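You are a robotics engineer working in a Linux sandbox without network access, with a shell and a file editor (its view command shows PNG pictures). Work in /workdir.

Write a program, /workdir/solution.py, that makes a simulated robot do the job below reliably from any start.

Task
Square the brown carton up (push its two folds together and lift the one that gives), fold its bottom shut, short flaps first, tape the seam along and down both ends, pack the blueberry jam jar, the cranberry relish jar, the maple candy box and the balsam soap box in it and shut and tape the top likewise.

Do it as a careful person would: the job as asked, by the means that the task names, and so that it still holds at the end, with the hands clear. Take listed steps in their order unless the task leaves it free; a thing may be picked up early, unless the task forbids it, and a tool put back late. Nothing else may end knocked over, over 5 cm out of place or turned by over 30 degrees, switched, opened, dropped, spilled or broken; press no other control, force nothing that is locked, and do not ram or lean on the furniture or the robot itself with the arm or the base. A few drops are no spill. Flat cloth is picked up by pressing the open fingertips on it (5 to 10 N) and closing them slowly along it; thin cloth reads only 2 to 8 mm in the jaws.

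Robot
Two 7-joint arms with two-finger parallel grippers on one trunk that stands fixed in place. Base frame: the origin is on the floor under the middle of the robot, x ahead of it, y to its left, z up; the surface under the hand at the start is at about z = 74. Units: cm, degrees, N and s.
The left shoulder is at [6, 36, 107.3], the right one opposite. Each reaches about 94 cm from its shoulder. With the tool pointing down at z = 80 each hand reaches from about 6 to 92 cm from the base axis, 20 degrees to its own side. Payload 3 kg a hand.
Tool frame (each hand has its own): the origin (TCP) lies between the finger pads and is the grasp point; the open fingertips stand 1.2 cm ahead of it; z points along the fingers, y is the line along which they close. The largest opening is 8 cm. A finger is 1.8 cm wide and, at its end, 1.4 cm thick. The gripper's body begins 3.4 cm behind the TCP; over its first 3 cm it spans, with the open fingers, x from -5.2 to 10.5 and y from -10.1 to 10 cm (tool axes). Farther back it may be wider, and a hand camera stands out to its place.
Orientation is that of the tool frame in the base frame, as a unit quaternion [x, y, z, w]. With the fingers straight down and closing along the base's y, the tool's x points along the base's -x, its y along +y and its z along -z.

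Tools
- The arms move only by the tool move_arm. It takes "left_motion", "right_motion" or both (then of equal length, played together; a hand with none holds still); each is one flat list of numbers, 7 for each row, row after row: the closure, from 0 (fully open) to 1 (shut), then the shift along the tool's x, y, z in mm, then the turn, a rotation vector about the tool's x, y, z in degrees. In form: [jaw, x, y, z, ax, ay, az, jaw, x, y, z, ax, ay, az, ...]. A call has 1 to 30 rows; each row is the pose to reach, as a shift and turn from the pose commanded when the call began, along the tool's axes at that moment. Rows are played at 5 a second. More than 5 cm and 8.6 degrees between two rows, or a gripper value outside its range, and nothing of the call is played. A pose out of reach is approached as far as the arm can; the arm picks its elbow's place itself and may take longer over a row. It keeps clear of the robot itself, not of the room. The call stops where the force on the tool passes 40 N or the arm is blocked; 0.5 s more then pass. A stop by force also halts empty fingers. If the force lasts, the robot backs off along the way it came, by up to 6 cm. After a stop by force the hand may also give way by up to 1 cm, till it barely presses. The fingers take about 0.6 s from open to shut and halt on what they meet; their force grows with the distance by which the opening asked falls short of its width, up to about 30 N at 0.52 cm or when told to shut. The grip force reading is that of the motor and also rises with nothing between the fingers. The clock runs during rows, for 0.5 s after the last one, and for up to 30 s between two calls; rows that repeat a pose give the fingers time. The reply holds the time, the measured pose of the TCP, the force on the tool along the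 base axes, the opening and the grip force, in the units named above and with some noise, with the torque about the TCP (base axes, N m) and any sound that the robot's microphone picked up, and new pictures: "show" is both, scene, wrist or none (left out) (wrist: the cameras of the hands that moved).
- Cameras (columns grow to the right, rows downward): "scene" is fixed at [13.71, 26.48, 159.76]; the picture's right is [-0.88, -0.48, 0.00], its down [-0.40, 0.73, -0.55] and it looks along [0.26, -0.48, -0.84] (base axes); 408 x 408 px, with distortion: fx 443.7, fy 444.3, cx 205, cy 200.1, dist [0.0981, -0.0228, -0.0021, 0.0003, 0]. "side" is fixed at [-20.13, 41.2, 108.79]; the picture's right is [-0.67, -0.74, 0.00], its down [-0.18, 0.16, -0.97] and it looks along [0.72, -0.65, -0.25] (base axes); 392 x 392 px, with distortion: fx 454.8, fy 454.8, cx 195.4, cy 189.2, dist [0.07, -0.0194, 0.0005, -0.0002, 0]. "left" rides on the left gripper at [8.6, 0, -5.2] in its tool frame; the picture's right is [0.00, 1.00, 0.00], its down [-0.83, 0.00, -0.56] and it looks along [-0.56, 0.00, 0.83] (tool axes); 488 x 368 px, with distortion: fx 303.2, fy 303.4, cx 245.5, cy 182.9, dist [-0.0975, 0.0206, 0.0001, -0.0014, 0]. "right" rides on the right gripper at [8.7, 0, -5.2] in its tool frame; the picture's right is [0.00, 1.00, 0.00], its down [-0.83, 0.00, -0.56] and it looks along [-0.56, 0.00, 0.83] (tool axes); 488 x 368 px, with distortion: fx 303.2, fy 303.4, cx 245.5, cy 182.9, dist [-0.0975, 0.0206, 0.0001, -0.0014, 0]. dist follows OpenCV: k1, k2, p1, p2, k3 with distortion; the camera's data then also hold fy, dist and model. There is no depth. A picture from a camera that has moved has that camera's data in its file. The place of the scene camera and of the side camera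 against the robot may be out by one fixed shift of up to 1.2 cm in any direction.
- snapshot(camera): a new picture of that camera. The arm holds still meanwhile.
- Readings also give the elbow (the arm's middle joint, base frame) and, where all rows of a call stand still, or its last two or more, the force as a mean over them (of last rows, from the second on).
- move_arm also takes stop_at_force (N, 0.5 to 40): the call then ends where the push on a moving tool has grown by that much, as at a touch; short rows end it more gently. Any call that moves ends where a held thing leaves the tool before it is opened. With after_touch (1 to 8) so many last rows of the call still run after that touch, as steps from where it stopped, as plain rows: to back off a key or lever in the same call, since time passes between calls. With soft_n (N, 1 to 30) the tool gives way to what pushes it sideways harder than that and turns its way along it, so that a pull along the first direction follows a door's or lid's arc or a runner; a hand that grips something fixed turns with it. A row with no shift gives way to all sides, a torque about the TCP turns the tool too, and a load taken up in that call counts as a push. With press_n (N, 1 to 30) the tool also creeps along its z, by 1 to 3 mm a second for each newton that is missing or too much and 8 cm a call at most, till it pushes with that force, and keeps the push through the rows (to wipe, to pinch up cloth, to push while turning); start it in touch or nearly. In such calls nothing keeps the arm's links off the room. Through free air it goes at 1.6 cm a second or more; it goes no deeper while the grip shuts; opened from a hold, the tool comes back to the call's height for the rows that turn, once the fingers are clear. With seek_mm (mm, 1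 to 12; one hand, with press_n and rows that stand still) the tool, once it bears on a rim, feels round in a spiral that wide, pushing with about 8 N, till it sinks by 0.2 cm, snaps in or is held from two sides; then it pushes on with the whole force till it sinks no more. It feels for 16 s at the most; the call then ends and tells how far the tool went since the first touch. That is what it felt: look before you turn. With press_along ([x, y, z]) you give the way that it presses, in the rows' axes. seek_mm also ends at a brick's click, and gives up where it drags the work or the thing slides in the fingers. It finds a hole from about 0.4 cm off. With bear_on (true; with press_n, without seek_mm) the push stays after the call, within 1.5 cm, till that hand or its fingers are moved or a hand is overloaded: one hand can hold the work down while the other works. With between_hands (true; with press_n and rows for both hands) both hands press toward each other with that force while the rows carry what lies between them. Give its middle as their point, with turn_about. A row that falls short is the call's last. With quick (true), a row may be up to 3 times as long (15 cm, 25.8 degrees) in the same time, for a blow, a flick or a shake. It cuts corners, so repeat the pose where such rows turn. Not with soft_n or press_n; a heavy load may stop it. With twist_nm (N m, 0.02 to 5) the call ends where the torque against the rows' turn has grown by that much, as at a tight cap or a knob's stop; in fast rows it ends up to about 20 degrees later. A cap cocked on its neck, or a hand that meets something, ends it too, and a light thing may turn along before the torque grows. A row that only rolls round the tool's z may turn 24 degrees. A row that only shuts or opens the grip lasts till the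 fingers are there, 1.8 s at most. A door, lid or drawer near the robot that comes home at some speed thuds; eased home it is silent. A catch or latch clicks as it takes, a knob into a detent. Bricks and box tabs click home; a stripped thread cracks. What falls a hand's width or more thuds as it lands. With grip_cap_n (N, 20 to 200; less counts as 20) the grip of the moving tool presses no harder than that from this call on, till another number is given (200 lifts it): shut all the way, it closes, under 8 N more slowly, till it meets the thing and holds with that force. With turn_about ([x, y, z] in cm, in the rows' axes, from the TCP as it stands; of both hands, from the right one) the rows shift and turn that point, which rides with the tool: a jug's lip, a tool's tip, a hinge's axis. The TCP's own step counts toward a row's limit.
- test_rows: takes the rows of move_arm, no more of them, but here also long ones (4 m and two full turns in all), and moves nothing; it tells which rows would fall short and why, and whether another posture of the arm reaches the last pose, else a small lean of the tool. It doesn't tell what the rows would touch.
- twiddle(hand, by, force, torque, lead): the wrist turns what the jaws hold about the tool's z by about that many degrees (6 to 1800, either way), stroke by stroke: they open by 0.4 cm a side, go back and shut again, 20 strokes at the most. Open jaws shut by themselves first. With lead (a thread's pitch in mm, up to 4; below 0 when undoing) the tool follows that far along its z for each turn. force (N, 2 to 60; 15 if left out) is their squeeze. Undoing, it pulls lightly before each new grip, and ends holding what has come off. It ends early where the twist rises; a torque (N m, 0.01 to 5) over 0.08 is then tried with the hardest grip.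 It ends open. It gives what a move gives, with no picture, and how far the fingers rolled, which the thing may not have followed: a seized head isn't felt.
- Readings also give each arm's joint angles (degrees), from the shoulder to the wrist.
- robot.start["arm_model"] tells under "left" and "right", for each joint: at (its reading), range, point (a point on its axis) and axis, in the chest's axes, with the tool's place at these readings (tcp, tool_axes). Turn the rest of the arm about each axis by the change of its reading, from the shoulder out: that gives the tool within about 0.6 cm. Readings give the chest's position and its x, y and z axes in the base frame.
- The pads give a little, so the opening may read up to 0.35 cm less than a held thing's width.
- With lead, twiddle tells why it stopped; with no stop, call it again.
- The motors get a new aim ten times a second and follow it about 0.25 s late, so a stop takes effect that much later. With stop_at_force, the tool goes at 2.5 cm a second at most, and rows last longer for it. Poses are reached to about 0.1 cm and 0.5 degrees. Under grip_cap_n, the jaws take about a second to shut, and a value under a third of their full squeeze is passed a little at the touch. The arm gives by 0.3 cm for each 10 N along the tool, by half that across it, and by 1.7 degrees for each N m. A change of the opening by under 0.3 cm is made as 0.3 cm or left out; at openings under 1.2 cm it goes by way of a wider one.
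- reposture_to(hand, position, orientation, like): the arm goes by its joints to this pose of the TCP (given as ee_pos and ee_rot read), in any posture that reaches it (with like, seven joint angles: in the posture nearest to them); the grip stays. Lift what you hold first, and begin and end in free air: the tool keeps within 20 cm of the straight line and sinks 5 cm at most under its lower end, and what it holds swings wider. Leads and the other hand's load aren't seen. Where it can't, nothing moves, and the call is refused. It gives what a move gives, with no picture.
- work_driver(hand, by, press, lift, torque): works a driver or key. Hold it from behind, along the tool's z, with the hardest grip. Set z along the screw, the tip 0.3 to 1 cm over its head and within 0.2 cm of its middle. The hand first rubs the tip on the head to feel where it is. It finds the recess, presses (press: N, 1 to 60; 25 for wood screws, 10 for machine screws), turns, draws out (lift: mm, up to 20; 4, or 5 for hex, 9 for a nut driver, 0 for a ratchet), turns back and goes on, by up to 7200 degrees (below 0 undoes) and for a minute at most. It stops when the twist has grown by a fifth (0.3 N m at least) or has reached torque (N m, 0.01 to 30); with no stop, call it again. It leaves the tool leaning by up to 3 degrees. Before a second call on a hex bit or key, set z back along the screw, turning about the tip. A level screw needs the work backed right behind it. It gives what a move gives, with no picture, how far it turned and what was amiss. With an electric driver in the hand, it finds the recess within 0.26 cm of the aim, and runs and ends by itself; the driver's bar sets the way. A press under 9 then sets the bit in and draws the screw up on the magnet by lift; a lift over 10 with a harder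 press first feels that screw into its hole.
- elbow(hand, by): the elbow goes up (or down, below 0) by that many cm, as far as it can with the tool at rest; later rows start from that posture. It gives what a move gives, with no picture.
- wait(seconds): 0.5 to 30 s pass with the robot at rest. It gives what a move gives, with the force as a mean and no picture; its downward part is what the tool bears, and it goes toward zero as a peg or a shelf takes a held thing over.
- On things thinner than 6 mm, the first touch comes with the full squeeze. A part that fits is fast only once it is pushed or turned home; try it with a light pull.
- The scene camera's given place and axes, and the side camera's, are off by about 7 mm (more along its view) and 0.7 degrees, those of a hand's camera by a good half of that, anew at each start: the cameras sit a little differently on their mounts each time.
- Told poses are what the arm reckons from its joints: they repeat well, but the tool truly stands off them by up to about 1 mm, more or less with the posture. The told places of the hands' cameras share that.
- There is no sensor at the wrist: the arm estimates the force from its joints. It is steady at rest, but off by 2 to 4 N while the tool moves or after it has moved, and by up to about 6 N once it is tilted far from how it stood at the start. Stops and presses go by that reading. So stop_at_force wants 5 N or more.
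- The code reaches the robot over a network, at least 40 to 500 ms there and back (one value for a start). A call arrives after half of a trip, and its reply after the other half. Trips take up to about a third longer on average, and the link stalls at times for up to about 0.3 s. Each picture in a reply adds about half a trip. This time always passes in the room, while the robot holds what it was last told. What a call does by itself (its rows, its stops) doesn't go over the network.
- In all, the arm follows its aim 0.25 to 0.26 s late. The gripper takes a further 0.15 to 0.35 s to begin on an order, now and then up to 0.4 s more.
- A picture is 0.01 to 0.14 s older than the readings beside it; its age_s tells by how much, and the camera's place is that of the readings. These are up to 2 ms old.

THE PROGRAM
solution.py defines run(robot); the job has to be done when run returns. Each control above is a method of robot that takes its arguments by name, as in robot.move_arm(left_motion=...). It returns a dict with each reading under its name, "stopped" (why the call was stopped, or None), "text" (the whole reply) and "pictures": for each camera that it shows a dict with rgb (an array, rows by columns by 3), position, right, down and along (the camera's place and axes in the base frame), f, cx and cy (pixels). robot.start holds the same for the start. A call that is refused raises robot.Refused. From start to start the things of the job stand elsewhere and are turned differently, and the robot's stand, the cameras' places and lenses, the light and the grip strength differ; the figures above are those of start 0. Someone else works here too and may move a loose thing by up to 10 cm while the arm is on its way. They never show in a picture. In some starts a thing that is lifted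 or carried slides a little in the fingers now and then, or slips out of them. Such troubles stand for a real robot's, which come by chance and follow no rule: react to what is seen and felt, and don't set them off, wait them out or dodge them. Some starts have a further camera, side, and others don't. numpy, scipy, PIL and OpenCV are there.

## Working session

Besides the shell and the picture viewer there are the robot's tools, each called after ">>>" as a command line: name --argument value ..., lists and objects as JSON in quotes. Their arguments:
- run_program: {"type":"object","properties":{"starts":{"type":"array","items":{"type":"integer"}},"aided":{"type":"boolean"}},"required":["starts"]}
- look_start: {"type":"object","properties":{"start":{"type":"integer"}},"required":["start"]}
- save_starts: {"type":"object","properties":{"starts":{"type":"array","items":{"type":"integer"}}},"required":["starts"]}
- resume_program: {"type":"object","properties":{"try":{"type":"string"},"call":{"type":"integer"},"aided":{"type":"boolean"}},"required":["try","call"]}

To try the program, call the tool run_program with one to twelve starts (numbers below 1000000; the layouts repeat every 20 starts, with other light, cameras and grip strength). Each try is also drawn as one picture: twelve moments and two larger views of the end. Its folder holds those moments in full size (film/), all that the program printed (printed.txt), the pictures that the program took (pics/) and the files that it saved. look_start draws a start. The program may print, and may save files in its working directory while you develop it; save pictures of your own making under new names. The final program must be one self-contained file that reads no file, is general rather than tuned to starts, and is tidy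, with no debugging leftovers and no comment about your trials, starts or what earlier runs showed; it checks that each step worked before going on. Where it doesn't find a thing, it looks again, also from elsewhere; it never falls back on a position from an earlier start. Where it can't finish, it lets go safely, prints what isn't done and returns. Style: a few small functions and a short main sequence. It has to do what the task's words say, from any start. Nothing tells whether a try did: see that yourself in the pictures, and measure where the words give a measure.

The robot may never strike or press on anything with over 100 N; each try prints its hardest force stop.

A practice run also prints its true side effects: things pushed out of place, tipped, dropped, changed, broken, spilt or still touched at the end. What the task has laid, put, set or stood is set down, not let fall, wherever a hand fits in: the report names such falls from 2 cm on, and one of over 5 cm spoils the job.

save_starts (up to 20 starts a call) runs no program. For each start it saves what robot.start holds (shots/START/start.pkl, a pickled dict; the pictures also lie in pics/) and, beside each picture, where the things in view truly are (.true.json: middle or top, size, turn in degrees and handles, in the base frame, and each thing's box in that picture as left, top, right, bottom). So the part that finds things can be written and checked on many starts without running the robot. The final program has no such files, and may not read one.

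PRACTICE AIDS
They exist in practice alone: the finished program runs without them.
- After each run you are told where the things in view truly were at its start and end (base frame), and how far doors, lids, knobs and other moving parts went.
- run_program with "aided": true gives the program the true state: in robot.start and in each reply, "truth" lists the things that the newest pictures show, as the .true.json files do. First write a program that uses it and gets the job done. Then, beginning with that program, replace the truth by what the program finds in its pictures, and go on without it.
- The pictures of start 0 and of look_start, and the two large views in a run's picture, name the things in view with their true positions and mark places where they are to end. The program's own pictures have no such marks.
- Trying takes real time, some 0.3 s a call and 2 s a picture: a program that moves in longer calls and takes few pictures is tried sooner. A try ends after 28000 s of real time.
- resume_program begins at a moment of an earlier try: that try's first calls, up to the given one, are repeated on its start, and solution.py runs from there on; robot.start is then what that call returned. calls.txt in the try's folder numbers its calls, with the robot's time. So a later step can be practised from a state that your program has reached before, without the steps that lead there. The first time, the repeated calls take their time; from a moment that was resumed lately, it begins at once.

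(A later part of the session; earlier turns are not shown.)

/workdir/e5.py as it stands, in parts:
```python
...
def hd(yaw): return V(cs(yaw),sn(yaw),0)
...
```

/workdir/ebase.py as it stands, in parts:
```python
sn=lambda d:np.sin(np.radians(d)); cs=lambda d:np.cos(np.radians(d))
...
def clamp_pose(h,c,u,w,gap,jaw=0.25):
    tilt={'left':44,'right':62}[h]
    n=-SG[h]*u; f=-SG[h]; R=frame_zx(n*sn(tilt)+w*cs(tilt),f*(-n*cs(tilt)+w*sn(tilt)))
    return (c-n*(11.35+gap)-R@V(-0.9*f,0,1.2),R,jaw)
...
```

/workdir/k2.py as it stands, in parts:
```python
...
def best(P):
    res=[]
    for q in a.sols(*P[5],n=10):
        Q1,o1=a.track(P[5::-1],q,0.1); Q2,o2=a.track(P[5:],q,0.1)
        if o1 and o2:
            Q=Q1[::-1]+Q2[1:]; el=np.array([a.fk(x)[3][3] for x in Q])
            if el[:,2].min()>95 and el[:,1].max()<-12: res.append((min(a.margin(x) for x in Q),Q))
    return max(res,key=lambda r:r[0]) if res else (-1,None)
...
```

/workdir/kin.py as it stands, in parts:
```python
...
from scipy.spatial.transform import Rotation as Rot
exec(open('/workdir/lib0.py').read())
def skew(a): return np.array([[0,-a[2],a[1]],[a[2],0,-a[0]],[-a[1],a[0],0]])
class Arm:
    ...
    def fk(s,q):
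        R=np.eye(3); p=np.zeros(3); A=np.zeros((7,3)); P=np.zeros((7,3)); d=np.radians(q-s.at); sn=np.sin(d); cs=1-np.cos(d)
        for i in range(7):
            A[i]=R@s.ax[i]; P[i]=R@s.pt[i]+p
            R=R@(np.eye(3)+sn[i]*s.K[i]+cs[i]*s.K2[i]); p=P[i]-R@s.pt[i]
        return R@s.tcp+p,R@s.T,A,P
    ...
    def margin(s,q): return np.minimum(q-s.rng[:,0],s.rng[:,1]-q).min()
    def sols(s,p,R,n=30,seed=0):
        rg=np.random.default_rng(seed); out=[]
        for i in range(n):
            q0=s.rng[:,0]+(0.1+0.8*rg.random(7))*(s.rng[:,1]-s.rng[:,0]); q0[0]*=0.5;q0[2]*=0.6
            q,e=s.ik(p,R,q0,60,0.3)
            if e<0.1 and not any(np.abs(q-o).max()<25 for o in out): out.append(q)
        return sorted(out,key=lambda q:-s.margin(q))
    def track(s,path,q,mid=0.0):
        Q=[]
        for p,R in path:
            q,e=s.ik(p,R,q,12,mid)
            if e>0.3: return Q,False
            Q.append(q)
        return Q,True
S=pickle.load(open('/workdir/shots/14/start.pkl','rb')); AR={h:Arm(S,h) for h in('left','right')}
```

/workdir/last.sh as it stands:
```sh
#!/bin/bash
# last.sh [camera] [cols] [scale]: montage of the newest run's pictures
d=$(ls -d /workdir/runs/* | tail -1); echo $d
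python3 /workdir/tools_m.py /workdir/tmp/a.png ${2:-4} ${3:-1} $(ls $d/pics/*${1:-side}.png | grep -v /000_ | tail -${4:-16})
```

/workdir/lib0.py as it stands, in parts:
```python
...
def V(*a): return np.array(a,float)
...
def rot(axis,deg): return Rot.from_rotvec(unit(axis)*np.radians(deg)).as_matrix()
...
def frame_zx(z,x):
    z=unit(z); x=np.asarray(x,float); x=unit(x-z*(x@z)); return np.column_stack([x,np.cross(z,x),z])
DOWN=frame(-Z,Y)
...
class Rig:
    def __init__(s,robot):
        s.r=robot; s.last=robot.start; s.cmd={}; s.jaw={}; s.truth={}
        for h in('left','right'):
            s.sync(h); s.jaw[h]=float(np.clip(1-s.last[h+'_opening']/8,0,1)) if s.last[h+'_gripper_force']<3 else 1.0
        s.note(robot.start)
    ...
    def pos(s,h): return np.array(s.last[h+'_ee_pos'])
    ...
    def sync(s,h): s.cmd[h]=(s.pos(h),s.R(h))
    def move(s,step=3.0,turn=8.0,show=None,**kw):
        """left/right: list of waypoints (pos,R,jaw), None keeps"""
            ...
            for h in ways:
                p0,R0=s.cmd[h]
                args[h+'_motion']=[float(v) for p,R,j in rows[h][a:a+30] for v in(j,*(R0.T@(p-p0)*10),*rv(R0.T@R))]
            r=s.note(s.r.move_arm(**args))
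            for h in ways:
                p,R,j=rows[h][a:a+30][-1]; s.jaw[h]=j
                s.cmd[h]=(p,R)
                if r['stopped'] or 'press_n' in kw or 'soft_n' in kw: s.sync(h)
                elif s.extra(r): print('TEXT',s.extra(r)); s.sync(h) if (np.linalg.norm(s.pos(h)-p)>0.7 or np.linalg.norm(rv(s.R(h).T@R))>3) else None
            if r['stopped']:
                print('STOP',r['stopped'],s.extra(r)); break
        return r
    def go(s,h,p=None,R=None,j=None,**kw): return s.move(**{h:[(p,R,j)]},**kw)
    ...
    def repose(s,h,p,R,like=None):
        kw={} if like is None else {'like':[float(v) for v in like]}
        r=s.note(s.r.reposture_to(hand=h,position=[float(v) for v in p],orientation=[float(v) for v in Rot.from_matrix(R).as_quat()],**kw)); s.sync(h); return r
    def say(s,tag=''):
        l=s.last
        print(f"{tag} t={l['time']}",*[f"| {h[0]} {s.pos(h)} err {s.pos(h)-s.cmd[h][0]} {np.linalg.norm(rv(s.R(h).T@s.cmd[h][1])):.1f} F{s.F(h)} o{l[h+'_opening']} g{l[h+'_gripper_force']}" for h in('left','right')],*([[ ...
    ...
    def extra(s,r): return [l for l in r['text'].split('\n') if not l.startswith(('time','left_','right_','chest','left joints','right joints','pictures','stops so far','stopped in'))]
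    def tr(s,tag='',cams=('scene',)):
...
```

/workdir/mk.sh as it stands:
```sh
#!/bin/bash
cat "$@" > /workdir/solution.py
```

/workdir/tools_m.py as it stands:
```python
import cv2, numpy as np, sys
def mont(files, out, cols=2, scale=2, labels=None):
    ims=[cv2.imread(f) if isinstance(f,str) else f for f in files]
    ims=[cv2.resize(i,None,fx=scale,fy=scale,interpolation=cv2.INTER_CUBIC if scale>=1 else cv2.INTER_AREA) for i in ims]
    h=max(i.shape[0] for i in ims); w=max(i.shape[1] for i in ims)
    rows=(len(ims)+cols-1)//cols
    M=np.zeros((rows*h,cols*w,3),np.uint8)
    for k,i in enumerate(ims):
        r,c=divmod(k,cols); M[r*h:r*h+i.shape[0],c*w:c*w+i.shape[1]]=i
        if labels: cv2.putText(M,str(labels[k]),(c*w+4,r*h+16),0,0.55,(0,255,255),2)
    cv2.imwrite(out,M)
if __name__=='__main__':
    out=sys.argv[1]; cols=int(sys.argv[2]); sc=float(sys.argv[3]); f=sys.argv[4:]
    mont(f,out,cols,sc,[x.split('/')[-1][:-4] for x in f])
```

```bash
cd /workdir && ./last.sh side 4 1 8; head -12 $(ls -d runs/* | tail -1)/printed.txt | cut -c1-190
```

```text
/workdir/runs/016_start14
 babo=0 bato=0 bawa=45 frto=0 lebo=0 leto=0 lewa=135 ribo=-0 rito=-0 riwa=135 ([47.4, -17.7, 74.2], -94.0, 0) ([42.4, -17.3, 81.8], -94.0)
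after 10 s babo=0 bato=0 bawa=45 frto=0 lebo=-0 leto=-0 lewa=135 ribo=0 rito=0 riwa=135 ([47.4, -17.6, 74.2], -94.0, 0) ([42.5, -17.3, 81.8], -94.0)
 t=41.9 | l [48.87  0.95 89.74] err [-0.01  0.01  0.  ] 0.0 F[-1.3 -1.4  0.9] o6.91 g0.0 | r [ 46.4  -30.93  90.49] err [-0.07  0.07  0.2 ] 0.3 F[-4.1 -1.3 12.6] o6.91 g0.1 [-33, 34, 65, 137
free babo=0 bato=0 bawa=95 frto=0 lebo=-0 leto=-0 lewa=85 ribo=0 rito=0 riwa=85 ([47.0, -18.5, 74.2], -94.0, 0) ([42.1, -18.2, 81.8], -94.0)
after 15 s babo=0 bato=0 bawa=95 frto=0 lebo=-0 leto=-0 lewa=85 ribo=0 rito=0 riwa=85 ([47.0, -18.5, 74.2], -94.0, 0) ([42.1, -18.2, 81.8], -94.0)
 t=63.3 | l [47.05 -1.64 93.25] err [-0.03 -0.01  0.03] 0.1 F[-1.7  1.1  0.8] o6.09 g0.0 | r [ 44.85 -35.24  92.41] err [-0.08 -0.01 -0.38] 0.5 F[-1.5  0.9 -2.9] o6.01 g0.0 [-31, 35, 64, 147
 t=65.1 | l [46.89 -4.12 85.04] err [-0.01  0.01 -0.03] 0.1 F[-0.8 -1.7  3. ] o6.09 g0.0 | r [ 45.01 -32.66  84.24] err [-0.09  0.07 -0.4 ] 0.4 F[-1.4  0.8 -1.8] o6.01 g0.1 [-13, 46, 49, 141
 t=66.9 | l [46.8  -5.59 85.07] err [0.   0.03 0.  ] 0.2 F[-0.8 -0.2  1.4] o6.09 g0.0 | r [ 45.1  -31.26  84.24] err [-0.1  -0.02 -0.4 ] 0.5 F[-1.1  0.3 -2.9] o6.01 g0.1 [-10, 46, 48, 140, -
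 t=68.2 | l [46.88 -5.61 85.11] err [0.1  0.31 0.04] 0.3 F[-0.1  6.9  1.8] o6.09 g0.0 | r [ 45.2  -31.25  84.24] err [-0.03 -0.31 -0.4 ] 0.4 F[-1.3 -7.1 -3.5] o6.01 g0.1 [-10, 46, 48, 140, -
 t=69.6 | l [46.81 -6.18 85.13] err [0.05 0.04 0.06] 0.1 F[0.5 1.5 2.2] o6.09 g0.1 | r [ 45.14 -30.68  84.25] err [-0.11 -0.04 -0.39] 0.4 F[-1.3 -2.2 -4. ] o6.01 g0.2 [-9, 46, 48, 139, -8, -
 t=71.0 | l [46.77 -6.26 85.15] err [0.04 0.26 0.08] 0.3 F[-0.9  6.2  3.9] o6.09 g0.0 | r [ 45.21 -30.66  84.33] err [-0.06 -0.32 -0.31] 0.3 F[-1.5 -7.4 -2.6] o6.01 g0.0 [-9, 46, 48, 139, -8
clamped babo=0 bawa=112 frbo=0 frto=0 lebo=-0 leto=-0 lewa=68 ribo=0 rito=0 riwa=68 ([47.8, -17.0, 76.4], -89.0, 12) ([42.8, -15.5, 83.9], -89.0)
```

View /workdir/tmp/a.png

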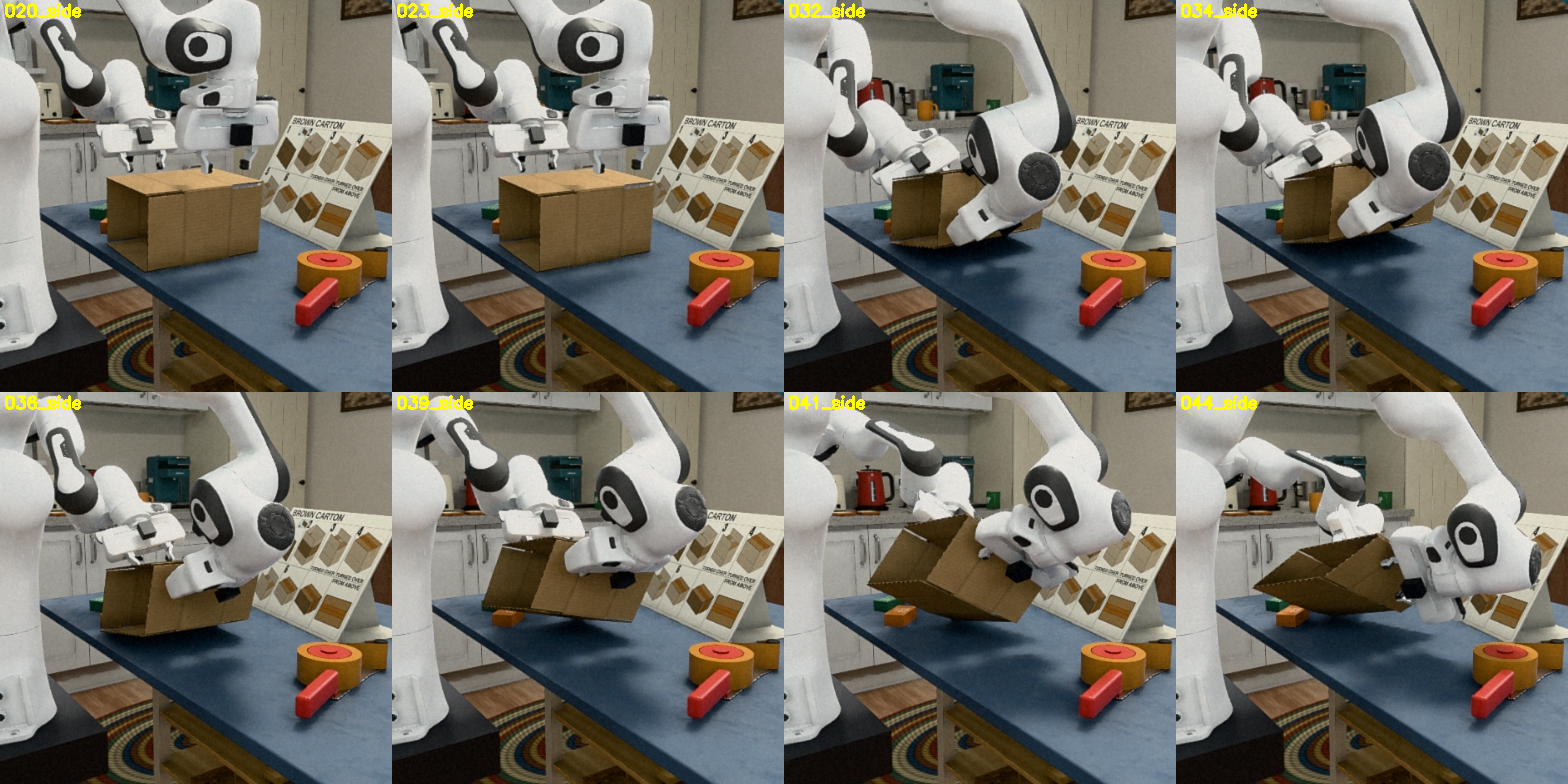

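```bash
cd /workdir
cat > k3.py <<'EOF'
from kin import *
exec(open('e5.py').read().split('def square')[0])
Q0={h:np.array(S[h+'_joint angles']) for h in H}
def interp(a,b,n=8):
    w=Rot.from_matrix(a[1].T@b[1]).as_rotvec(); return [(a[0]+(b[0]-a[0])*t,a[1]@Rot.from_rotvec(w*t).as_matrix()) for t in np.arange(1,n+1)/n]
for h in H:
  a=AR[h]
  for c in((40,-10),(40,-20),(40,-30),(48,-10),(48,-20),(48,-30),(58,-22)):
    o=[]
    for yaw in(-105,-90,-75,-60):
        u=hd(yaw); t=np.cross(Z,u); m=V(*c,74+12)+u*SG[h]*11.2-t*12
        P=lambda r:(m,rot(u,r)@frame_zx(-Z,-t))
        Q,ok=a.track(interp(a.fk(Q0[h])[:2],P(0),14),Q0[h],0.1)
        QQ,k=a.track([P(r) for r in range(0,91,5)],Q[-1],0.1) if ok else ([],0)
        n=sum(a.margin(q)>5 for q in QQ); 
        sol=[q for q in a.sols(*P(60),n=12) if a.fk(q)[3][3][2]>100]
        o.append('%3d (%3d)'%(5*(n-1),a.margin(sol[0]) if sol else -1))
    print(h,c,*o,sep=' | ')
EOF
python3 k3.py
```

```text
left | (40, -10) |  20 ( 15) |  20 (  7) |  15 ( 20) |   5 ( 17)
left | (40, -20) |  25 ( 22) |  50 ( 21) |  85 ( 18) |  90 ( 16)
left | (40, -30) |  75 ( 22) |  85 ( 14) |  90 ( 16) |  90 ( 15)
left | (48, -10) |  25 ( 26) |  25 ( 22) |  20 ( 20) |  90 ( 18)
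left | (48, -20) |  30 ( 15) |  75 ( 23) |  90 ( 18) |  90 ( 18)
left | (48, -30) |  75 ( 24) |  75 ( 22) |  90 ( 23) |  90 ( 16)
left | (58, -22) |  65 ( 31) |  75 ( 24) |  80 ( 20) |  90 ( 18)
right | (40, -10) |  -5 (  6) |  -5 (  2) |  -5 ( -1) |  -5 ( -1)
right | (40, -20) |  -5 (  3) |  -5 ( -1) |  -5 ( -1) |  -5 ( -1)
right | (40, -30) |  -5 ( -1) |  -5 ( -1) |  -5 ( -1) |  -5 ( 13)
right | (48, -10) |   0 ( 17) |   0 (  9) |   5 ( -1) |  65 (  7)
right | (48, -20) |  -5 (  5) |  -5 ( -1) |   0 ( -1) |  85 (  7)
right | (48, -30) |  -5 ( -1) |  -5 ( -1) |   0 (  3) |  90 ( 12)
right | (58, -22) |  20 (  9) |  20 ( -1) |  90 (  8) |  90 ( 26)
```

```bash
cd /workdir && cat > e7.py <<'EOF'
def run(robot):
    g=Rig(robot); g.joints=False; t=g.truth['brown carton']; u=hd(t['yaw']); tt=np.cross(Z,u); C=V(*t['centre'][:2],74)
    R0=frame_zx(-Z,-u)
    L=C-u*8; P=C+u*19
    g.move(left=[(L+Z*10,R0,0.2),(L+Z*2.5,)],right=[(P+Z*10,R0,0.2),(P+Z*3,)],step=4)
    g.go('left',L+Z*(0.75+1.2-0.9),step=0.5); g.say('hold')
    def drag(tag,p,R,dirs):
        g.go('right',p+Z*2,R); g.go('right',p-Z*0.6,step=0.5); g.say(tag)
        for d in dirs:
            F=[]
            for s in(1.5,-1.5):
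                g.move(right=[(p-Z*0.6+d*s,)]*3,step=0.4); F.append(g.F('right'))
            print(tag,d,F,'mu',(F[1]-F[0])@d/(F[0][2]+F[1][2]))
            g.go('right',p-Z*0.6,step=0.5)
        g.go('right',p+Z*2); g.tr('',('side',))
    for lean in(0,25,-25,-45):
        R=rot(tt,-lean)@R0
        drag(lean,P+Z*1.05-R@V(0.9*np.sign(lean),0,1.2),R,(u,tt))
    g.go('left',L+Z*10)
    drag('table',P-u*10+Z*(0.9+1.2),R0,(u,))
EOF
./mk.sh lib0.py ebase.py e7.py
```

```text
(no output)
```

>>> run_program --starts '[14]' --aided true

```text
start 14: the program ran to its end; ended at 86 s after 50 calls; force stops 1, the hardest at 42 N; side effects: none; picture: runs/017_start14/film.png
truly, at the start (base frame, cm): brown carton middle [47.6, -17.6, 74.2], turned -94.0 degrees; blueberry jam jar middle [63.4, 6.1, 76.8], turned 159.0 degrees; brown carton inside top [42.7, -17.3, 81.8], turned -94.0 degrees; cranberry relish jar middle [64.2, 14.7, 76.8], turned -90.0 degrees; maple candy box middle [42.0, 3.3, 75.5], turned -137.0 degrees; balsam soap box middle [44.9, 17.2, 75.5], turned -153.0 degrees; brown carton back wall middle [46.5, -32.6, 75.1], turned to 178.0 degrees (shut 90.0, open 0.0); brown carton back bottom flap middle [37.1, -31.9, 75.1], turned to 0.0 degrees (shut 90.0, open 0.0); brown carton right wall middle [46.2, -36.1, 74.4], turned to 2.0 degrees (shut 90.0, open 0.0); brown carton back top flap middle [55.8, -33.3, 75.1], turned to 0.0 degrees (shut 90.0, open 0.0); brown carton right bottom flap middle [37.2, -35.4, 74.4], turned to -0.0 degrees (shut 90.0, open 0.0); brown carton left wall middle [47.9, -14.1, 74.8], turned to 2.0 degrees (shut 90.0, open 0.0); brown carton front bottom flap middle [38.3, -16.9, 74.2],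 turned to 0.0 degrees (shut 90.0, open 0.0); brown carton left bottom flap middle [38.9, -13.4, 74.8], turned to 0.0 degrees (shut 90.0, open 0.0); brown carton right top flap middle [55.2, -36.8, 74.4], turned to -0.0 degrees (shut 90.0, open 0.0); brown carton front top flap middle [57.0, -18.3, 74.2], turned to 0.0 degrees (shut 90.0, open 0.0)
truly, at the end (base frame, cm): brown carton middle [47.8, -18.4, 74.2], turned -97.0 degrees; blueberry jam jar middle [63.4, 6.1, 76.8], turned 159.0 degrees; cranberry relish jar middle [64.2, 14.7, 76.8], turned -90.0 degrees; maple candy box middle [42.0, 3.3, 75.5], turned -137.0 degrees; balsam soap box middle [44.9, 17.2, 75.5], turned -153.0 degrees; brown carton back wall middle [45.9, -33.2, 75.1], turned to 178.0 degrees (shut 90.0, open 0.0); brown carton right wall middle [45.5, -36.7, 74.4], turned to 2.0 degrees (shut 90.0, open 0.0); brown carton left wall middle [48.2, -14.9, 74.8], turned to 2.0 degrees (shut 90.0, open 0.0); brown carton back top flap middle [55.2, -34.4, 75.1], turned to 0.0 degrees (shut 90.0, open 0.0); brown carton back bottom flap middle [36.6, -32.1, 75.1], turned to 0.0 degrees (shut 90.0, open 0.0); brown carton front top flap middle [57.1, -19.5, 74.2], turned to 0.0 degrees (shut 90.0, open 0.0); brown carton front bottom flap middle [38.4, -17.2, 74.2], turned to 0.1 degrees (shut 90.0, open 0.0); brown carton right top flap middle [54.4, -37.8, 74.4], turned to 0.0 degrees (shut 90.0, open 0.0); brown carton left bottom flap middle [39.3, -13.8, 74.8], turned to 0.0 degrees (shut 90.0, open 0.0); brown carton right bottom flap middle [36.5, -35.6, 74.4], turned to 0.0 degrees (shut 90.0, open 0.0); brown carton left top flap middle [57.1, -16.0, 74.8], turned to 0.0 degrees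 (shut 90.0, open 0.0)
truly, parts that move: brown carton back wall turns from 90 (shut) to 0 (open) degrees: 178 at the start, 178 to 178 on the way, 178 at the end; brown carton back bottom flap turns from 90 (shut) to 0 (open) degrees: 0 at the start, 0 to 0 on the way, 0 at the end; brown carton right wall turns from 90 (shut) to 0 (open) degrees: 2 at the start, 2 to 2 on the way, 2 at the end; brown carton back top flap turns from 90 (shut) to 0 (open) degrees: 0 at the start, 0 to 0 on the way, 0 at the end; brown carton right bottom flap turns from 90 (shut) to 0 (open) degrees: -0 at the start, -0 to -0 on the way, 0 at the end; brown carton left wall turns from 90 (shut) to 0 (open) degrees: 2 at the start, 2 to 2 on the way, 2 at the end; brown carton front bottom flap turns from 90 (shut) to 0 (open) degrees: 0 at the start, 0 to 0.1 on the way, 0.1 at the end; brown carton left bottom flap turns from 90 (shut) to 0 (open) degrees: 0 at the start, 0 to 0 on the way, 0 at the end
F[-5.9 -2.1 19.6] o6.51 g0.6
0 [-0.07 -1.    0.  ] [array([-0.7, 15.7, 21. ]), array([ -0.4, -19.9,  21.8])] mu 0.8292605898861332
0 [ 1.   -0.07  0.  ] [array([-13.8,   7.8,  24.5]), array([11.1,  3.2, 16.1])] mu 0.6197099662732167
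 babo=0 bato=0 bawa=178 frbo=0 lebo=0 leto=0 lewa=2 ribo=-0 rito=-0 riwa=2 ([47.6, -18.3, 74.2], -95.0, 0) ([42.6, -17.9, 81.8], -95.0)
25 t=25.2 | l [ 48.23 -10.07  76.04] err [ 0.07 -0.45  0.99] 1.0 F[-2.9 -5.4 18.7] o6.42 g0.1 | r [ 46.19 -36.82  76.72] err [-0.06  0.04  0.8 ] 0.3 F[-4.5 -6.1 27.1] o6.47 g0.0
STOP stopped in row 7 (right hand): the force on the tool passed its limit at 42 N (the readings are from after the stop); the commanded pose is now the measured one []
25 [-0.07 -1.    0.  ] [array([-0.7, 13. , 21.8]), array([-1. , -2.5,  2.3])] mu 0.6424551751514734
25 [ 1.   -0.07  0.  ] [array([-13.3,  -6.2,  25.2]), array([ 8.8, -6.9, 20.1])] mu 0.4877482349307507
 babo=0 bato=0 bawa=178 frbo=0 lebo=0 leto=0 lewa=2 ribo=0 rito=0 riwa=2 ([47.6, -17.9, 74.2], -96.0, 0) ([42.7, -17.3, 81.8], -96.0)
-25 t=42.2 | l [48.38 -9.81 76.39] err [ 0.22 -0.19  1.34] 0.7 F[-2.5  0.9  9.1] o6.4 g0.0 | r [ 46.38 -36.28  76.58] err [ 0.08 -0.03  0.66] 0.2 F[-4.8  2.8 19.2] o6.49 g0.1
-25 [-0.07 -1.    0.  ] [array([ 0.1, 14.6, 18.7]), array([ -1.5, -15.8,  18. ])] mu 0.8293612393975273
-25 [ 1.   -0.07  0.  ] [array([-11.2,   4.8,  20.8]), array([ 9.3,  2.3, 18.3])] mu 0.5274796474344428
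 babo=0 bato=0 bawa=178 frbo=0 lebo=0 leto=0 lewa=2 ribo=0 rito=0 riwa=2 ([47.6, -18.3, 74.2], -97.0, 0) ([42.7, -17.8, 81.8], -97.0)
-45 t=59.3 | l [48.39 -9.82 76.4 ] err [ 0.23 -0.2   1.35] 0.7 F[-2.7  0.2  8.7] o6.4 g0.2 | r [ 46.27 -36.79  76.62] err [ 0.01 -0.02  0.69] 0.4 F[-6.6  2.6 19.1] o6.51 g0.1
-45 [-0.07 -1.    0.  ] [array([-1.3, 15.8, 20.7]), array([ -3.3, -15.9,  19.8])] mu 0.7842541565611033
-45 [ 1.   -0.07  0.  ] [array([-13.6,   6.1,  22.1]), array([ 9. ,  2.3, 16.7])] mu 0.587887168456178
 babo=0 bato=0 bawa=178 frbo=0 lebo=0 leto=0 lewa=2 ribo=0 rito=0 riwa=2 ([47.6, -18.6, 74.2], -97.0, 0) ([42.7, -18.0, 81.8], -97.0)
table t=78.5 | l [48.33 -9.7  84.97] err [ 0.17 -0.08  0.97] 0.6 F[-2.7  0.   1.2] o6.4 g0.0 | r [ 47.07 -26.55  76.47] err [0.1  0.03 0.97] 0.4 F[-9.6 -4.6 26.9] o6.45 g0.0
table [-0.07 -1.    0.  ] [array([ 0.2,  8.2, 23. ]), array([  0.3, -11.5,  25.6])] mu 0.4042188506737474
 babo=0 bato=0 bawa=178 frbo=0 frto=0 lebo=0 lewa=2 ribo=0 rito=0 riwa=2 ([47.8, -18.4, 74.2], -97.0, 0) ([42.8, -17.8, 81.8], -97.0)
```

```bash
cd /workdir
python3 - <<'EOF'
s=open('/workdir/lib0.py').read()
s=s.replace("""            if r['stopped']:
                print('STOP'""","""            if r['stopped']:
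                for h in('left','right'): s.sync(h)
                print('STOP'""")
s=s.replace("""                elif s.extra(r): print('TEXT'""","""                elif s.fresh.pop(h,0) and np.linalg.norm(s.pos(h)-p)>0.2 and np.linalg.norm(s.F(h))<5: s.sync(h)
                elif s.extra(r): print('TEXT'""")
s=s.replace("s.truth={}\n        for h in('left','right'):","s.truth={}; s.fresh={'left':1,'right':1}\n        for h in('left','right'):")
open('/workdir/lib0.py','w').write(s)
EOF
cat runs/016_start14/calls.txt | tr '\n' ';'
cat > e6.py <<'EOF'
def run(robot):
    g=Rig(robot); g.joints=False; g.tr('',('side',)); t=g.truth['brown carton']; u=hd(t['yaw']); tt=np.cross(Z,u); c=t['centre']
    def at(ga,gap,z):
        M=rot(u,-ga); m=V(*c[:2],74+z)+M@(Z*3); w=M@rot(u,25)@-Z
        return {h:clamp_pose(h,m,u,w,gap) for h in H}
    def play(W,**kw):
        r=g.move(**{h:[w[h] for w in W] for h in H},**kw); g.say(); assert not r['stopped'] and not g.extra(r)
    play([at(0,4,16)],step=4); play([at(0,1.5,7.85)],step=2)
    for gap in(0,-0.2,-0.3,-0.4,-0.5,-0.6,-0.7):
        play([at(0,gap,7.85)]*5,step=0.5); g.tr(gap,('right',))
EOF
./mk.sh lib0.py ebase.py e6.py
```

```text
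1 3.6 s move_arm;2 5.6 s move_arm;3 7.6 s move_arm;4 10.6 s move_arm;5 16.7 s move_arm;6 19.7 s move_arm;7 19.9 s snapshot;8 25.4 s move_arm;9 25.7 s snapshot;10 36.5 s wait;11 36.8 s snapshot;12 41.9 s move_arm;13 43.9 s move_arm;14 44.2 s snapshot;15 60.0 s wait;16 60.3 s snapshot;17 63.3 s move_arm;18 65.1 s move_arm;19 66.9 s move_arm;20 68.2 s move_arm;21 69.6 s move_arm;22 71.0 s move_arm;23 71.3 s snapshot;24 72.6 s move_arm;25 72.9 s snapshot;26 74.6 s move_arm;27 74.8 s snapshot;28 76.5 s move_arm;29 76.8 s snapshot;30 79.1 s move_arm;31 79.4 s snapshot;32 81.7 s move_arm;33 81.9 s snapshot;
```

>>> resume_program --try "runs/015_start14" --call 12 --aided true

```text
start 14: the program ran to its end; ended at 54 s after 17 calls; force stops 0; side effects: gift carton right is still touched; gift carton left is still touched; gift carton back bottom is still touched; picture: runs/018_start14/film.png
truly, at the start (base frame, cm): brown carton middle [47.6, -17.6, 74.2], turned -94.0 degrees; blueberry jam jar middle [63.4, 6.1, 76.8], turned 159.0 degrees; brown carton inside top [42.7, -17.3, 81.8], turned -94.0 degrees; cranberry relish jar middle [64.2, 14.7, 76.8], turned -90.0 degrees; maple candy box middle [42.0, 3.3, 75.5], turned -137.0 degrees; balsam soap box middle [44.9, 17.2, 75.5], turned -153.0 degrees; brown carton back wall middle [46.5, -32.6, 75.1], turned to 178.0 degrees (shut 90.0, open 0.0); brown carton back bottom flap middle [37.1, -31.9, 75.1], turned to 0.0 degrees (shut 90.0, open 0.0); brown carton right wall middle [46.2, -36.1, 74.4], turned to 2.0 degrees (shut 90.0, open 0.0); brown carton back top flap middle [55.8, -33.3, 75.1], turned to 0.0 degrees (shut 90.0, open 0.0); brown carton right bottom flap middle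 [37.2, -35.4, 74.4], turned to -0.0 degrees (shut 90.0, open 0.0); brown carton left wall middle [47.9, -14.1, 74.8], turned to 2.0 degrees (shut 90.0, open 0.0); brown carton front bottom flap middle [38.3, -16.9, 74.2], turned to 0.0 degrees (shut 90.0, open 0.0); brown carton left bottom flap middle [38.9, -13.4, 74.8], turned to 0.0 degrees (shut 90.0, open 0.0); brown carton right top flap middle [55.2, -36.8, 74.4], turned to -0.0 degrees (shut 90.0, open 0.0); brown carton front top flap middle [57.0, -18.3, 74.2], turned to 0.0 degrees (shut 90.0, open 0.0)
truly, at the end (base frame, cm): brown carton middle [47.8, -16.3, 76.4], turned -89.0 degrees; blueberry jam jar middle [63.4, 6.1, 76.8], turned 159.0 degrees; cranberry relish jar middle [64.2, 14.7, 76.8], turned -90.0 degrees; maple candy box middle [42.0, 3.3, 75.5], turned -137.0 degrees; balsam soap box middle [44.9, 17.2, 75.5], turned -153.0 degrees; brown carton right wall middle [48.1, -28.7, 86.2], turned to 67.2 degrees (shut 90.0, open 0.0); brown carton left wall middle [47.6, -6.8, 81.8], turned to 67.2 degrees (shut 90.0, open 0.0); brown carton right bottom flap middle [39.1, -28.9, 86.1], turned to -0.0 degrees (shut 90.0, open 0.0); brown carton left top flap middle [56.6, -6.6, 81.8], turned to 0.0 degrees (shut 90.0, open 0.0); brown carton left bottom flap middle [38.6, -7.0, 81.8], turned to 0.0 degrees (shut 90.0, open 0.0); brown carton right top flap middle [57.1, -28.5, 86.1], turned to -0.0 degrees (shut 90.0, open 0.0); brown carton back wall middle [47.9, -19.1, 91.5], turned to 112.8 degrees (shut 90.0, open 0.0); brown carton back bottom flap middle [38.5, -19.3, 91.5], turned to 0.0 degrees (shut 90.0, open 0.0); brown carton front top flap middle [57.2, -16.1, 76.4], turned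 to 0.0 degrees (shut 90.0, open 0.0); brown carton back top flap middle [57.2, -18.9, 91.5], turned to 0.0 degrees (shut 90.0, open 0.0); brown carton front bottom flap middle [38.4, -16.5, 76.4], turned to 0.2 degrees (shut 90.0, open 0.0)
truly, parts that move: brown carton back wall turns from 90 (shut) to 0 (open) degrees: 178 at the start, 45 to 178 on the way, 112.8 at the end; brown carton back bottom flap turns from 90 (shut) to 0 (open) degrees: 0 at the start, 0 to 0 on the way, 0 at the end; brown carton right wall turns from 90 (shut) to 0 (open) degrees: 2 at the start, 2 to 135 on the way, 67.2 at the end; brown carton back top flap turns from 90 (shut) to 0 (open) degrees: 0 at the start, 0 to 0 on the way, 0 at the end; brown carton right bottom flap turns from 90 (shut) to 0 (open) degrees: -0 at the start, -0 to -0 on the way, -0 at the end; brown carton left wall turns from 90 (shut) to 0 (open) degrees: 2 at the start, 2 to 135 on the way, 67.2 at the end; brown carton front bottom flap turns from 90 (shut) to 0 (open) degrees: 0 at the start, 0 to 0.2 on the way, 0.2 at the end; brown carton left bottom flap turns from 90 (shut) to 0 (open) degrees: 0 at the start, 0 to 0 on the way, 0 at the end
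-17.5, 81.8], -94.0)
 t=36.4 | l [48.48 -1.1  93.33] err [0.01 0.   0.11] 0.4 F[-1.8 -0.4  2.3] o5.9 g0.2 | r [ 46.31 -34.7   92.8 ] err [-0.01 -0.    0.01] 0.3 F[-2.   0.4 -2.9] o6.09 g0.1
 t=38.1 | l [48.32 -3.59 85.07] err [0.02 0.01 0.  ] 0.6 F[-1.  -0.7  2.9] o5.9 g0.1 | r [ 46.51 -32.21  84.66] err [ 0.01 -0.01  0.02] 0.3 F[-2.2 -0.4 -1. ] o6.09 g0.0
 t=40.3 | l [48.2  -5.07 85.06] err [ 0.01  0.02 -0.01] 0.4 F[-0.8  2.6  1.2] o5.9 g0.1 | r [ 46.57 -30.79  84.65] err [-0.03 -0.08  0.01] 0.3 F[-1.2 -0.8 -2.8] o6.09 g0.1
0 babo=0 bato=0 bawa=96 frbo=0 frto=0 lebo=0 leto=0 lewa=84 ribo=-0 rito=-0 riwa=84 ([47.3, -16.8, 74.2], -91.0, 0) None
 t=42.4 | l [48.24 -5.12 85.07] err [0.06 0.17 0.  ] 0.3 F[-1.2  4.3  1.7] o5.9 g0.0 | r [ 46.58 -30.75  84.65] err [-0.04 -0.24  0.01] 0.3 F[-0.8 -3.4 -2.3] o6.09 g0.1
-0.2 babo=0 bato=0 bawa=99 frto=0 lebo=0 leto=0 lewa=81 ribo=-0 rito=-0 riwa=81 ([47.4, -16.8, 74.6], -91.0, 2) ([42.4, -16.4, 82.3], -91.0)
 t=44.6 | l [48.2  -5.33 85.1 ] err [0.03 0.06 0.03] 0.3 F[-2.1  2.4  1.7] o5.9 g0.1 | r [ 46.59 -30.55  84.66] err [-0.03 -0.14  0.02] 0.3 F[-0.6 -2.  -2.2] o6.09 g0.1
-0.3 babo=0 bato=0 bawa=105 frto=0 lebo=0 leto=0 lewa=75 ribo=-0 rito=-0 riwa=75 ([47.5, -16.7, 75.5], -90.0, 7) ([42.6, -15.8, 83.1], -90.0)
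 t=46.8 | l [48.17 -5.42 85.11] err [0.   0.07 0.04] 0.4 F[-2.5  0.9  2.2] o5.9 g0.2 | r [ 46.59 -30.35  84.65] err [-0.04 -0.04  0.01] 0.3 F[-0.3 -0.9 -2.6] o6.09 g0.1
-0.4 babo=0 bato=0 bawa=108 frto=0 lebo=0 leto=0 lewa=72 ribo=-0 rito=-0 riwa=72 ([47.6, -16.6, 75.9], -90.0, 9) ([42.6, -15.4, 83.5], -90.0)
 t=48.9 | l [48.21 -5.47 85.13] err [0.05 0.12 0.06] 0.3 F[-1.8  1.1  2.8] o5.9 g0.0 | r [ 46.62 -30.28  84.63] err [-0.02 -0.07 -0.01] 0.3 F[ 0.3 -0.4 -3.4] o6.09 g0.1
-0.5 babo=0 bato=0 bawa=109 frbo=0 frto=0 lebo=0 leto=0 lewa=71 ribo=-0 rito=-0 riwa=71 ([47.6, -16.5, 76.1], -90.0, 10) None
 t=51.1 | l [48.16 -5.67 85.08] err [0.01 0.02 0.01] 0.3 F[-0.9  1.   1.7] o5.9 g0.2 | r [ 46.65 -30.15  84.67] err [ 0.01 -0.04  0.03] 0.3 F[ 0.6 -0.1 -3.5] o6.09 g0.0
-0.6 babo=0 bato=0 bawa=112 frto=0 lebo=0 leto=0 lewa=68 ribo=-0 rito=-0 riwa=68 ([47.8, -16.4, 76.4], -89.0, 12) ([42.8, -15.0, 83.9], -89.0)
 t=53.2 | l [48.2 -5.7 85.1] err [0.05 0.09 0.03] 0.3 F[-1.4  2.3  1.8] o5.9 g0.0 | r [ 46.66 -30.13  84.69] err [ 0.01 -0.12  0.05] 0.2 F[ 0.4 -1.2 -3.6] o6.09 g0.1
-0.7 babo=0 bato=0 bawa=113 frto=0 lebo=0 leto=0 lewa=67 ribo=-0 rito=-0 riwa=67 ([47.8, -16.3, 76.4], -89.0, 12) ([42.8, -14.9, 83.9], -89.0)
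```

```bash
cd /workdir && ./last.sh right 4 0.8 8; cat $(ls -d runs/* | tail -1)/printed.txt | cut -c1-190 | head -8
```

```text
/workdir/runs/018_start14
 babo=0 bato=0 bawa=98 frto=0 lebo=0 leto=0 lewa=82 ribo=-0 rito=-0 riwa=82 ([47.4, -17.9, 74.2], -94.0, 0) ([42.4, -17.5, 81.8], -94.0)
 t=36.4 | l [48.48 -1.1  93.33] err [0.01 0.   0.11] 0.4 F[-1.8 -0.4  2.3] o5.9 g0.2 | r [ 46.31 -34.7   92.8 ] err [-0.01 -0.    0.01] 0.3 F[-2.   0.4 -2.9] o6.09 g0.1
 t=38.1 | l [48.32 -3.59 85.07] err [0.02 0.01 0.  ] 0.6 F[-1.  -0.7  2.9] o5.9 g0.1 | r [ 46.51 -32.21  84.66] err [ 0.01 -0.01  0.02] 0.3 F[-2.2 -0.4 -1. ] o6.09 g0.0
 t=40.3 | l [48.2  -5.07 85.06] err [ 0.01  0.02 -0.01] 0.4 F[-0.8  2.6  1.2] o5.9 g0.1 | r [ 46.57 -30.79  84.65] err [-0.03 -0.08  0.01] 0.3 F[-1.2 -0.8 -2.8] o6.09 g0.1
0 babo=0 bato=0 bawa=96 frbo=0 frto=0 lebo=0 leto=0 lewa=84 ribo=-0 rito=-0 riwa=84 ([47.3, -16.8, 74.2], -91.0, 0) None
 t=42.4 | l [48.24 -5.12 85.07] err [0.06 0.17 0.  ] 0.3 F[-1.2  4.3  1.7] o5.9 g0.0 | r [ 46.58 -30.75  84.65] err [-0.04 -0.24  0.01] 0.3 F[-0.8 -3.4 -2.3] o6.09 g0.1
-0.2 babo=0 bato=0 bawa=99 frto=0 lebo=0 leto=0 lewa=81 ribo=-0 rito=-0 riwa=81 ([47.4, -16.8, 74.6], -91.0, 2) ([42.4, -16.4, 82.3], -91.0)
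 t=44.6 | l [48.2  -5.33 85.1 ] err [0.03 0.06 0.03] 0.3 F[-2.1  2.4  1.7] o5.9 g0.1 | r [ 46.59 -30.55  84.66] err [-0.03 -0.14  0.02] 0.3 F[-0.6 -2.  -2.2] o6.09 g0.1
```

View /workdir/tmp/a.png

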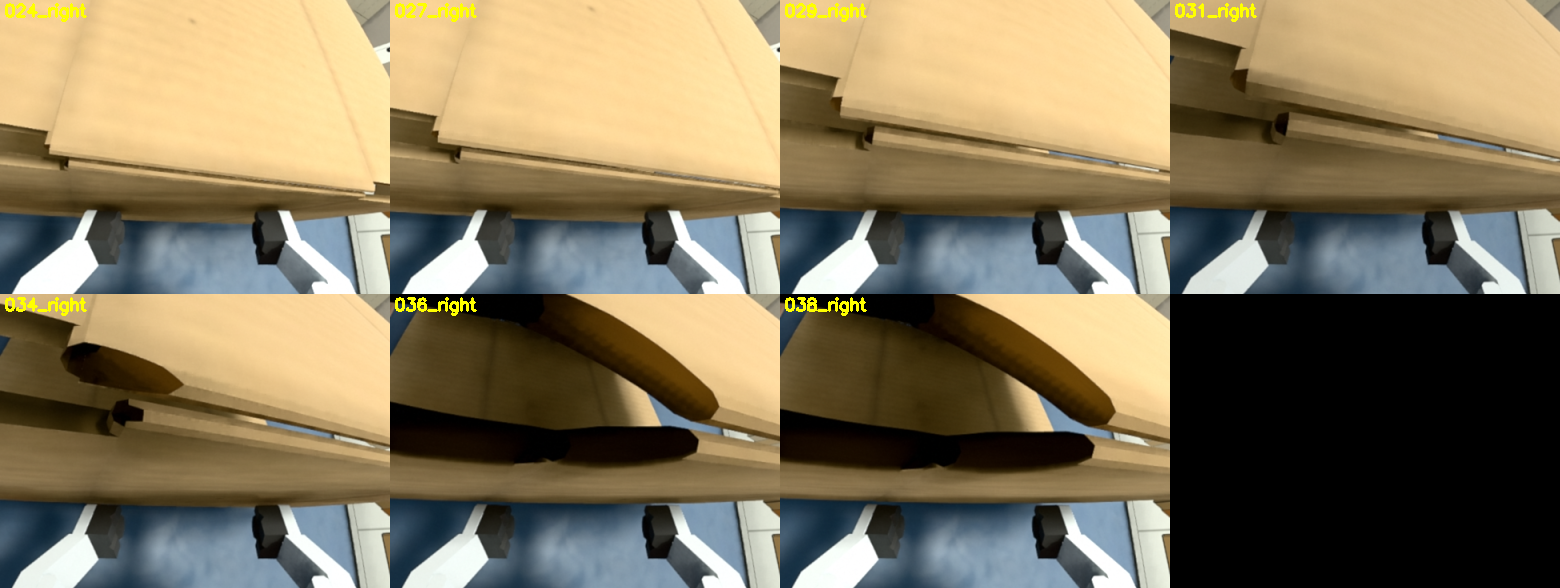

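```bash
cd /workdir
python3 - <<'EOF'
k=open('/workdir/kin.py').read()
k=k[k.index('def skew'):k.index('S=pickle')]
k+='''def posture(g,h,path,n=16):
    a=Arm(g.r.start,h); best=None
    for q in a.sols(*path[0][:2],n=n):
        Q,ok=a.track([p[:2] for p in path],q,0.1)
        if not ok: continue
        el=np.array([a.fk(x)[3][3] for x in Q]); m=min(a.margin(x) for x in Q)
        s=min(m,25)-0.03*np.abs(q-g.last[h+'_joint angles']).sum()-max(0,110-el[:,2].min())
        print('  cand',q.round(),Q[-1].round(),round(m),el[0].round(),round(s))
        if best is None or s>best[0]: best=(s,Q[0])
    return best[1]
'''
open('/workdir/ebase.py','a').write(k)
EOF
cat > e8.py <<'EOF'
def run(robot):
    g=Rig(robot); g.tr('',('side',)); t=g.truth['brown carton']; u=hd(t['yaw']); tt=np.cross(Z,u); C=V(*t['centre'][:2],74); th=g.truth['brown carton left wall']['now']
    up=cs(th)*u+sn(th)*Z
    grip=C-11*u+0.35*Z+up*12.0-np.cross(tt,up)*0.17*0-u*0.17-tt*11.8
    R=frame_zx(sn(58)*tt-cs(58)*up,-tt*cs(58)-up*sn(58))
    mid=C+Z*7.85
    def at(ga,lift=0.4,j=1):
        M=rot(u,-ga); return (V(44,-20,74)*ga/90+C*(1-ga/90)+Z*(7.85*cs(ga)+13.2*sn(ga)+lift)+M@(grip-mid),M@R,j)
    pre=(grip-R[:,2]*6,R,0.65)
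    g.move(left=[(g.pos('left')+Z*10,None,0.65)],right=[(V(40,-45,105),DOWN)],step=4)
    q=posture(g,'left',[pre,(grip,R)]+[at(a) for a in range(0,91,10)])
    g.repose('left',pre[0]+Z*6,R,q); g.say(); g.move(left=[pre]); g.say(); g.tr('pre',('side','left'))
    g.move(left=[(grip,R,0.65)],step=1); g.say(); g.tr('in',('side','left'))
    g.grip('left',1,5); g.say()
    for a in(30,60,90):
        g.move(left=[at(b) for b in range(a-30,a+1,10)],step=1.5,turn=5); g.say(a); g.tr(a,('side',))
    g.move(left=[at(90,0)]); g.grip('left',0.7,5); g.tr('open',('side',))
    p,R=g.cmd['left']; g.move(left=[(p-R[:,2]*6,)]); g.tr('free',('side',))
    json.dump(g.truth,open('truth.json','w'))
EOF
./mk.sh lib0.py ebase.py e8.py
```

```text
(no output)
```

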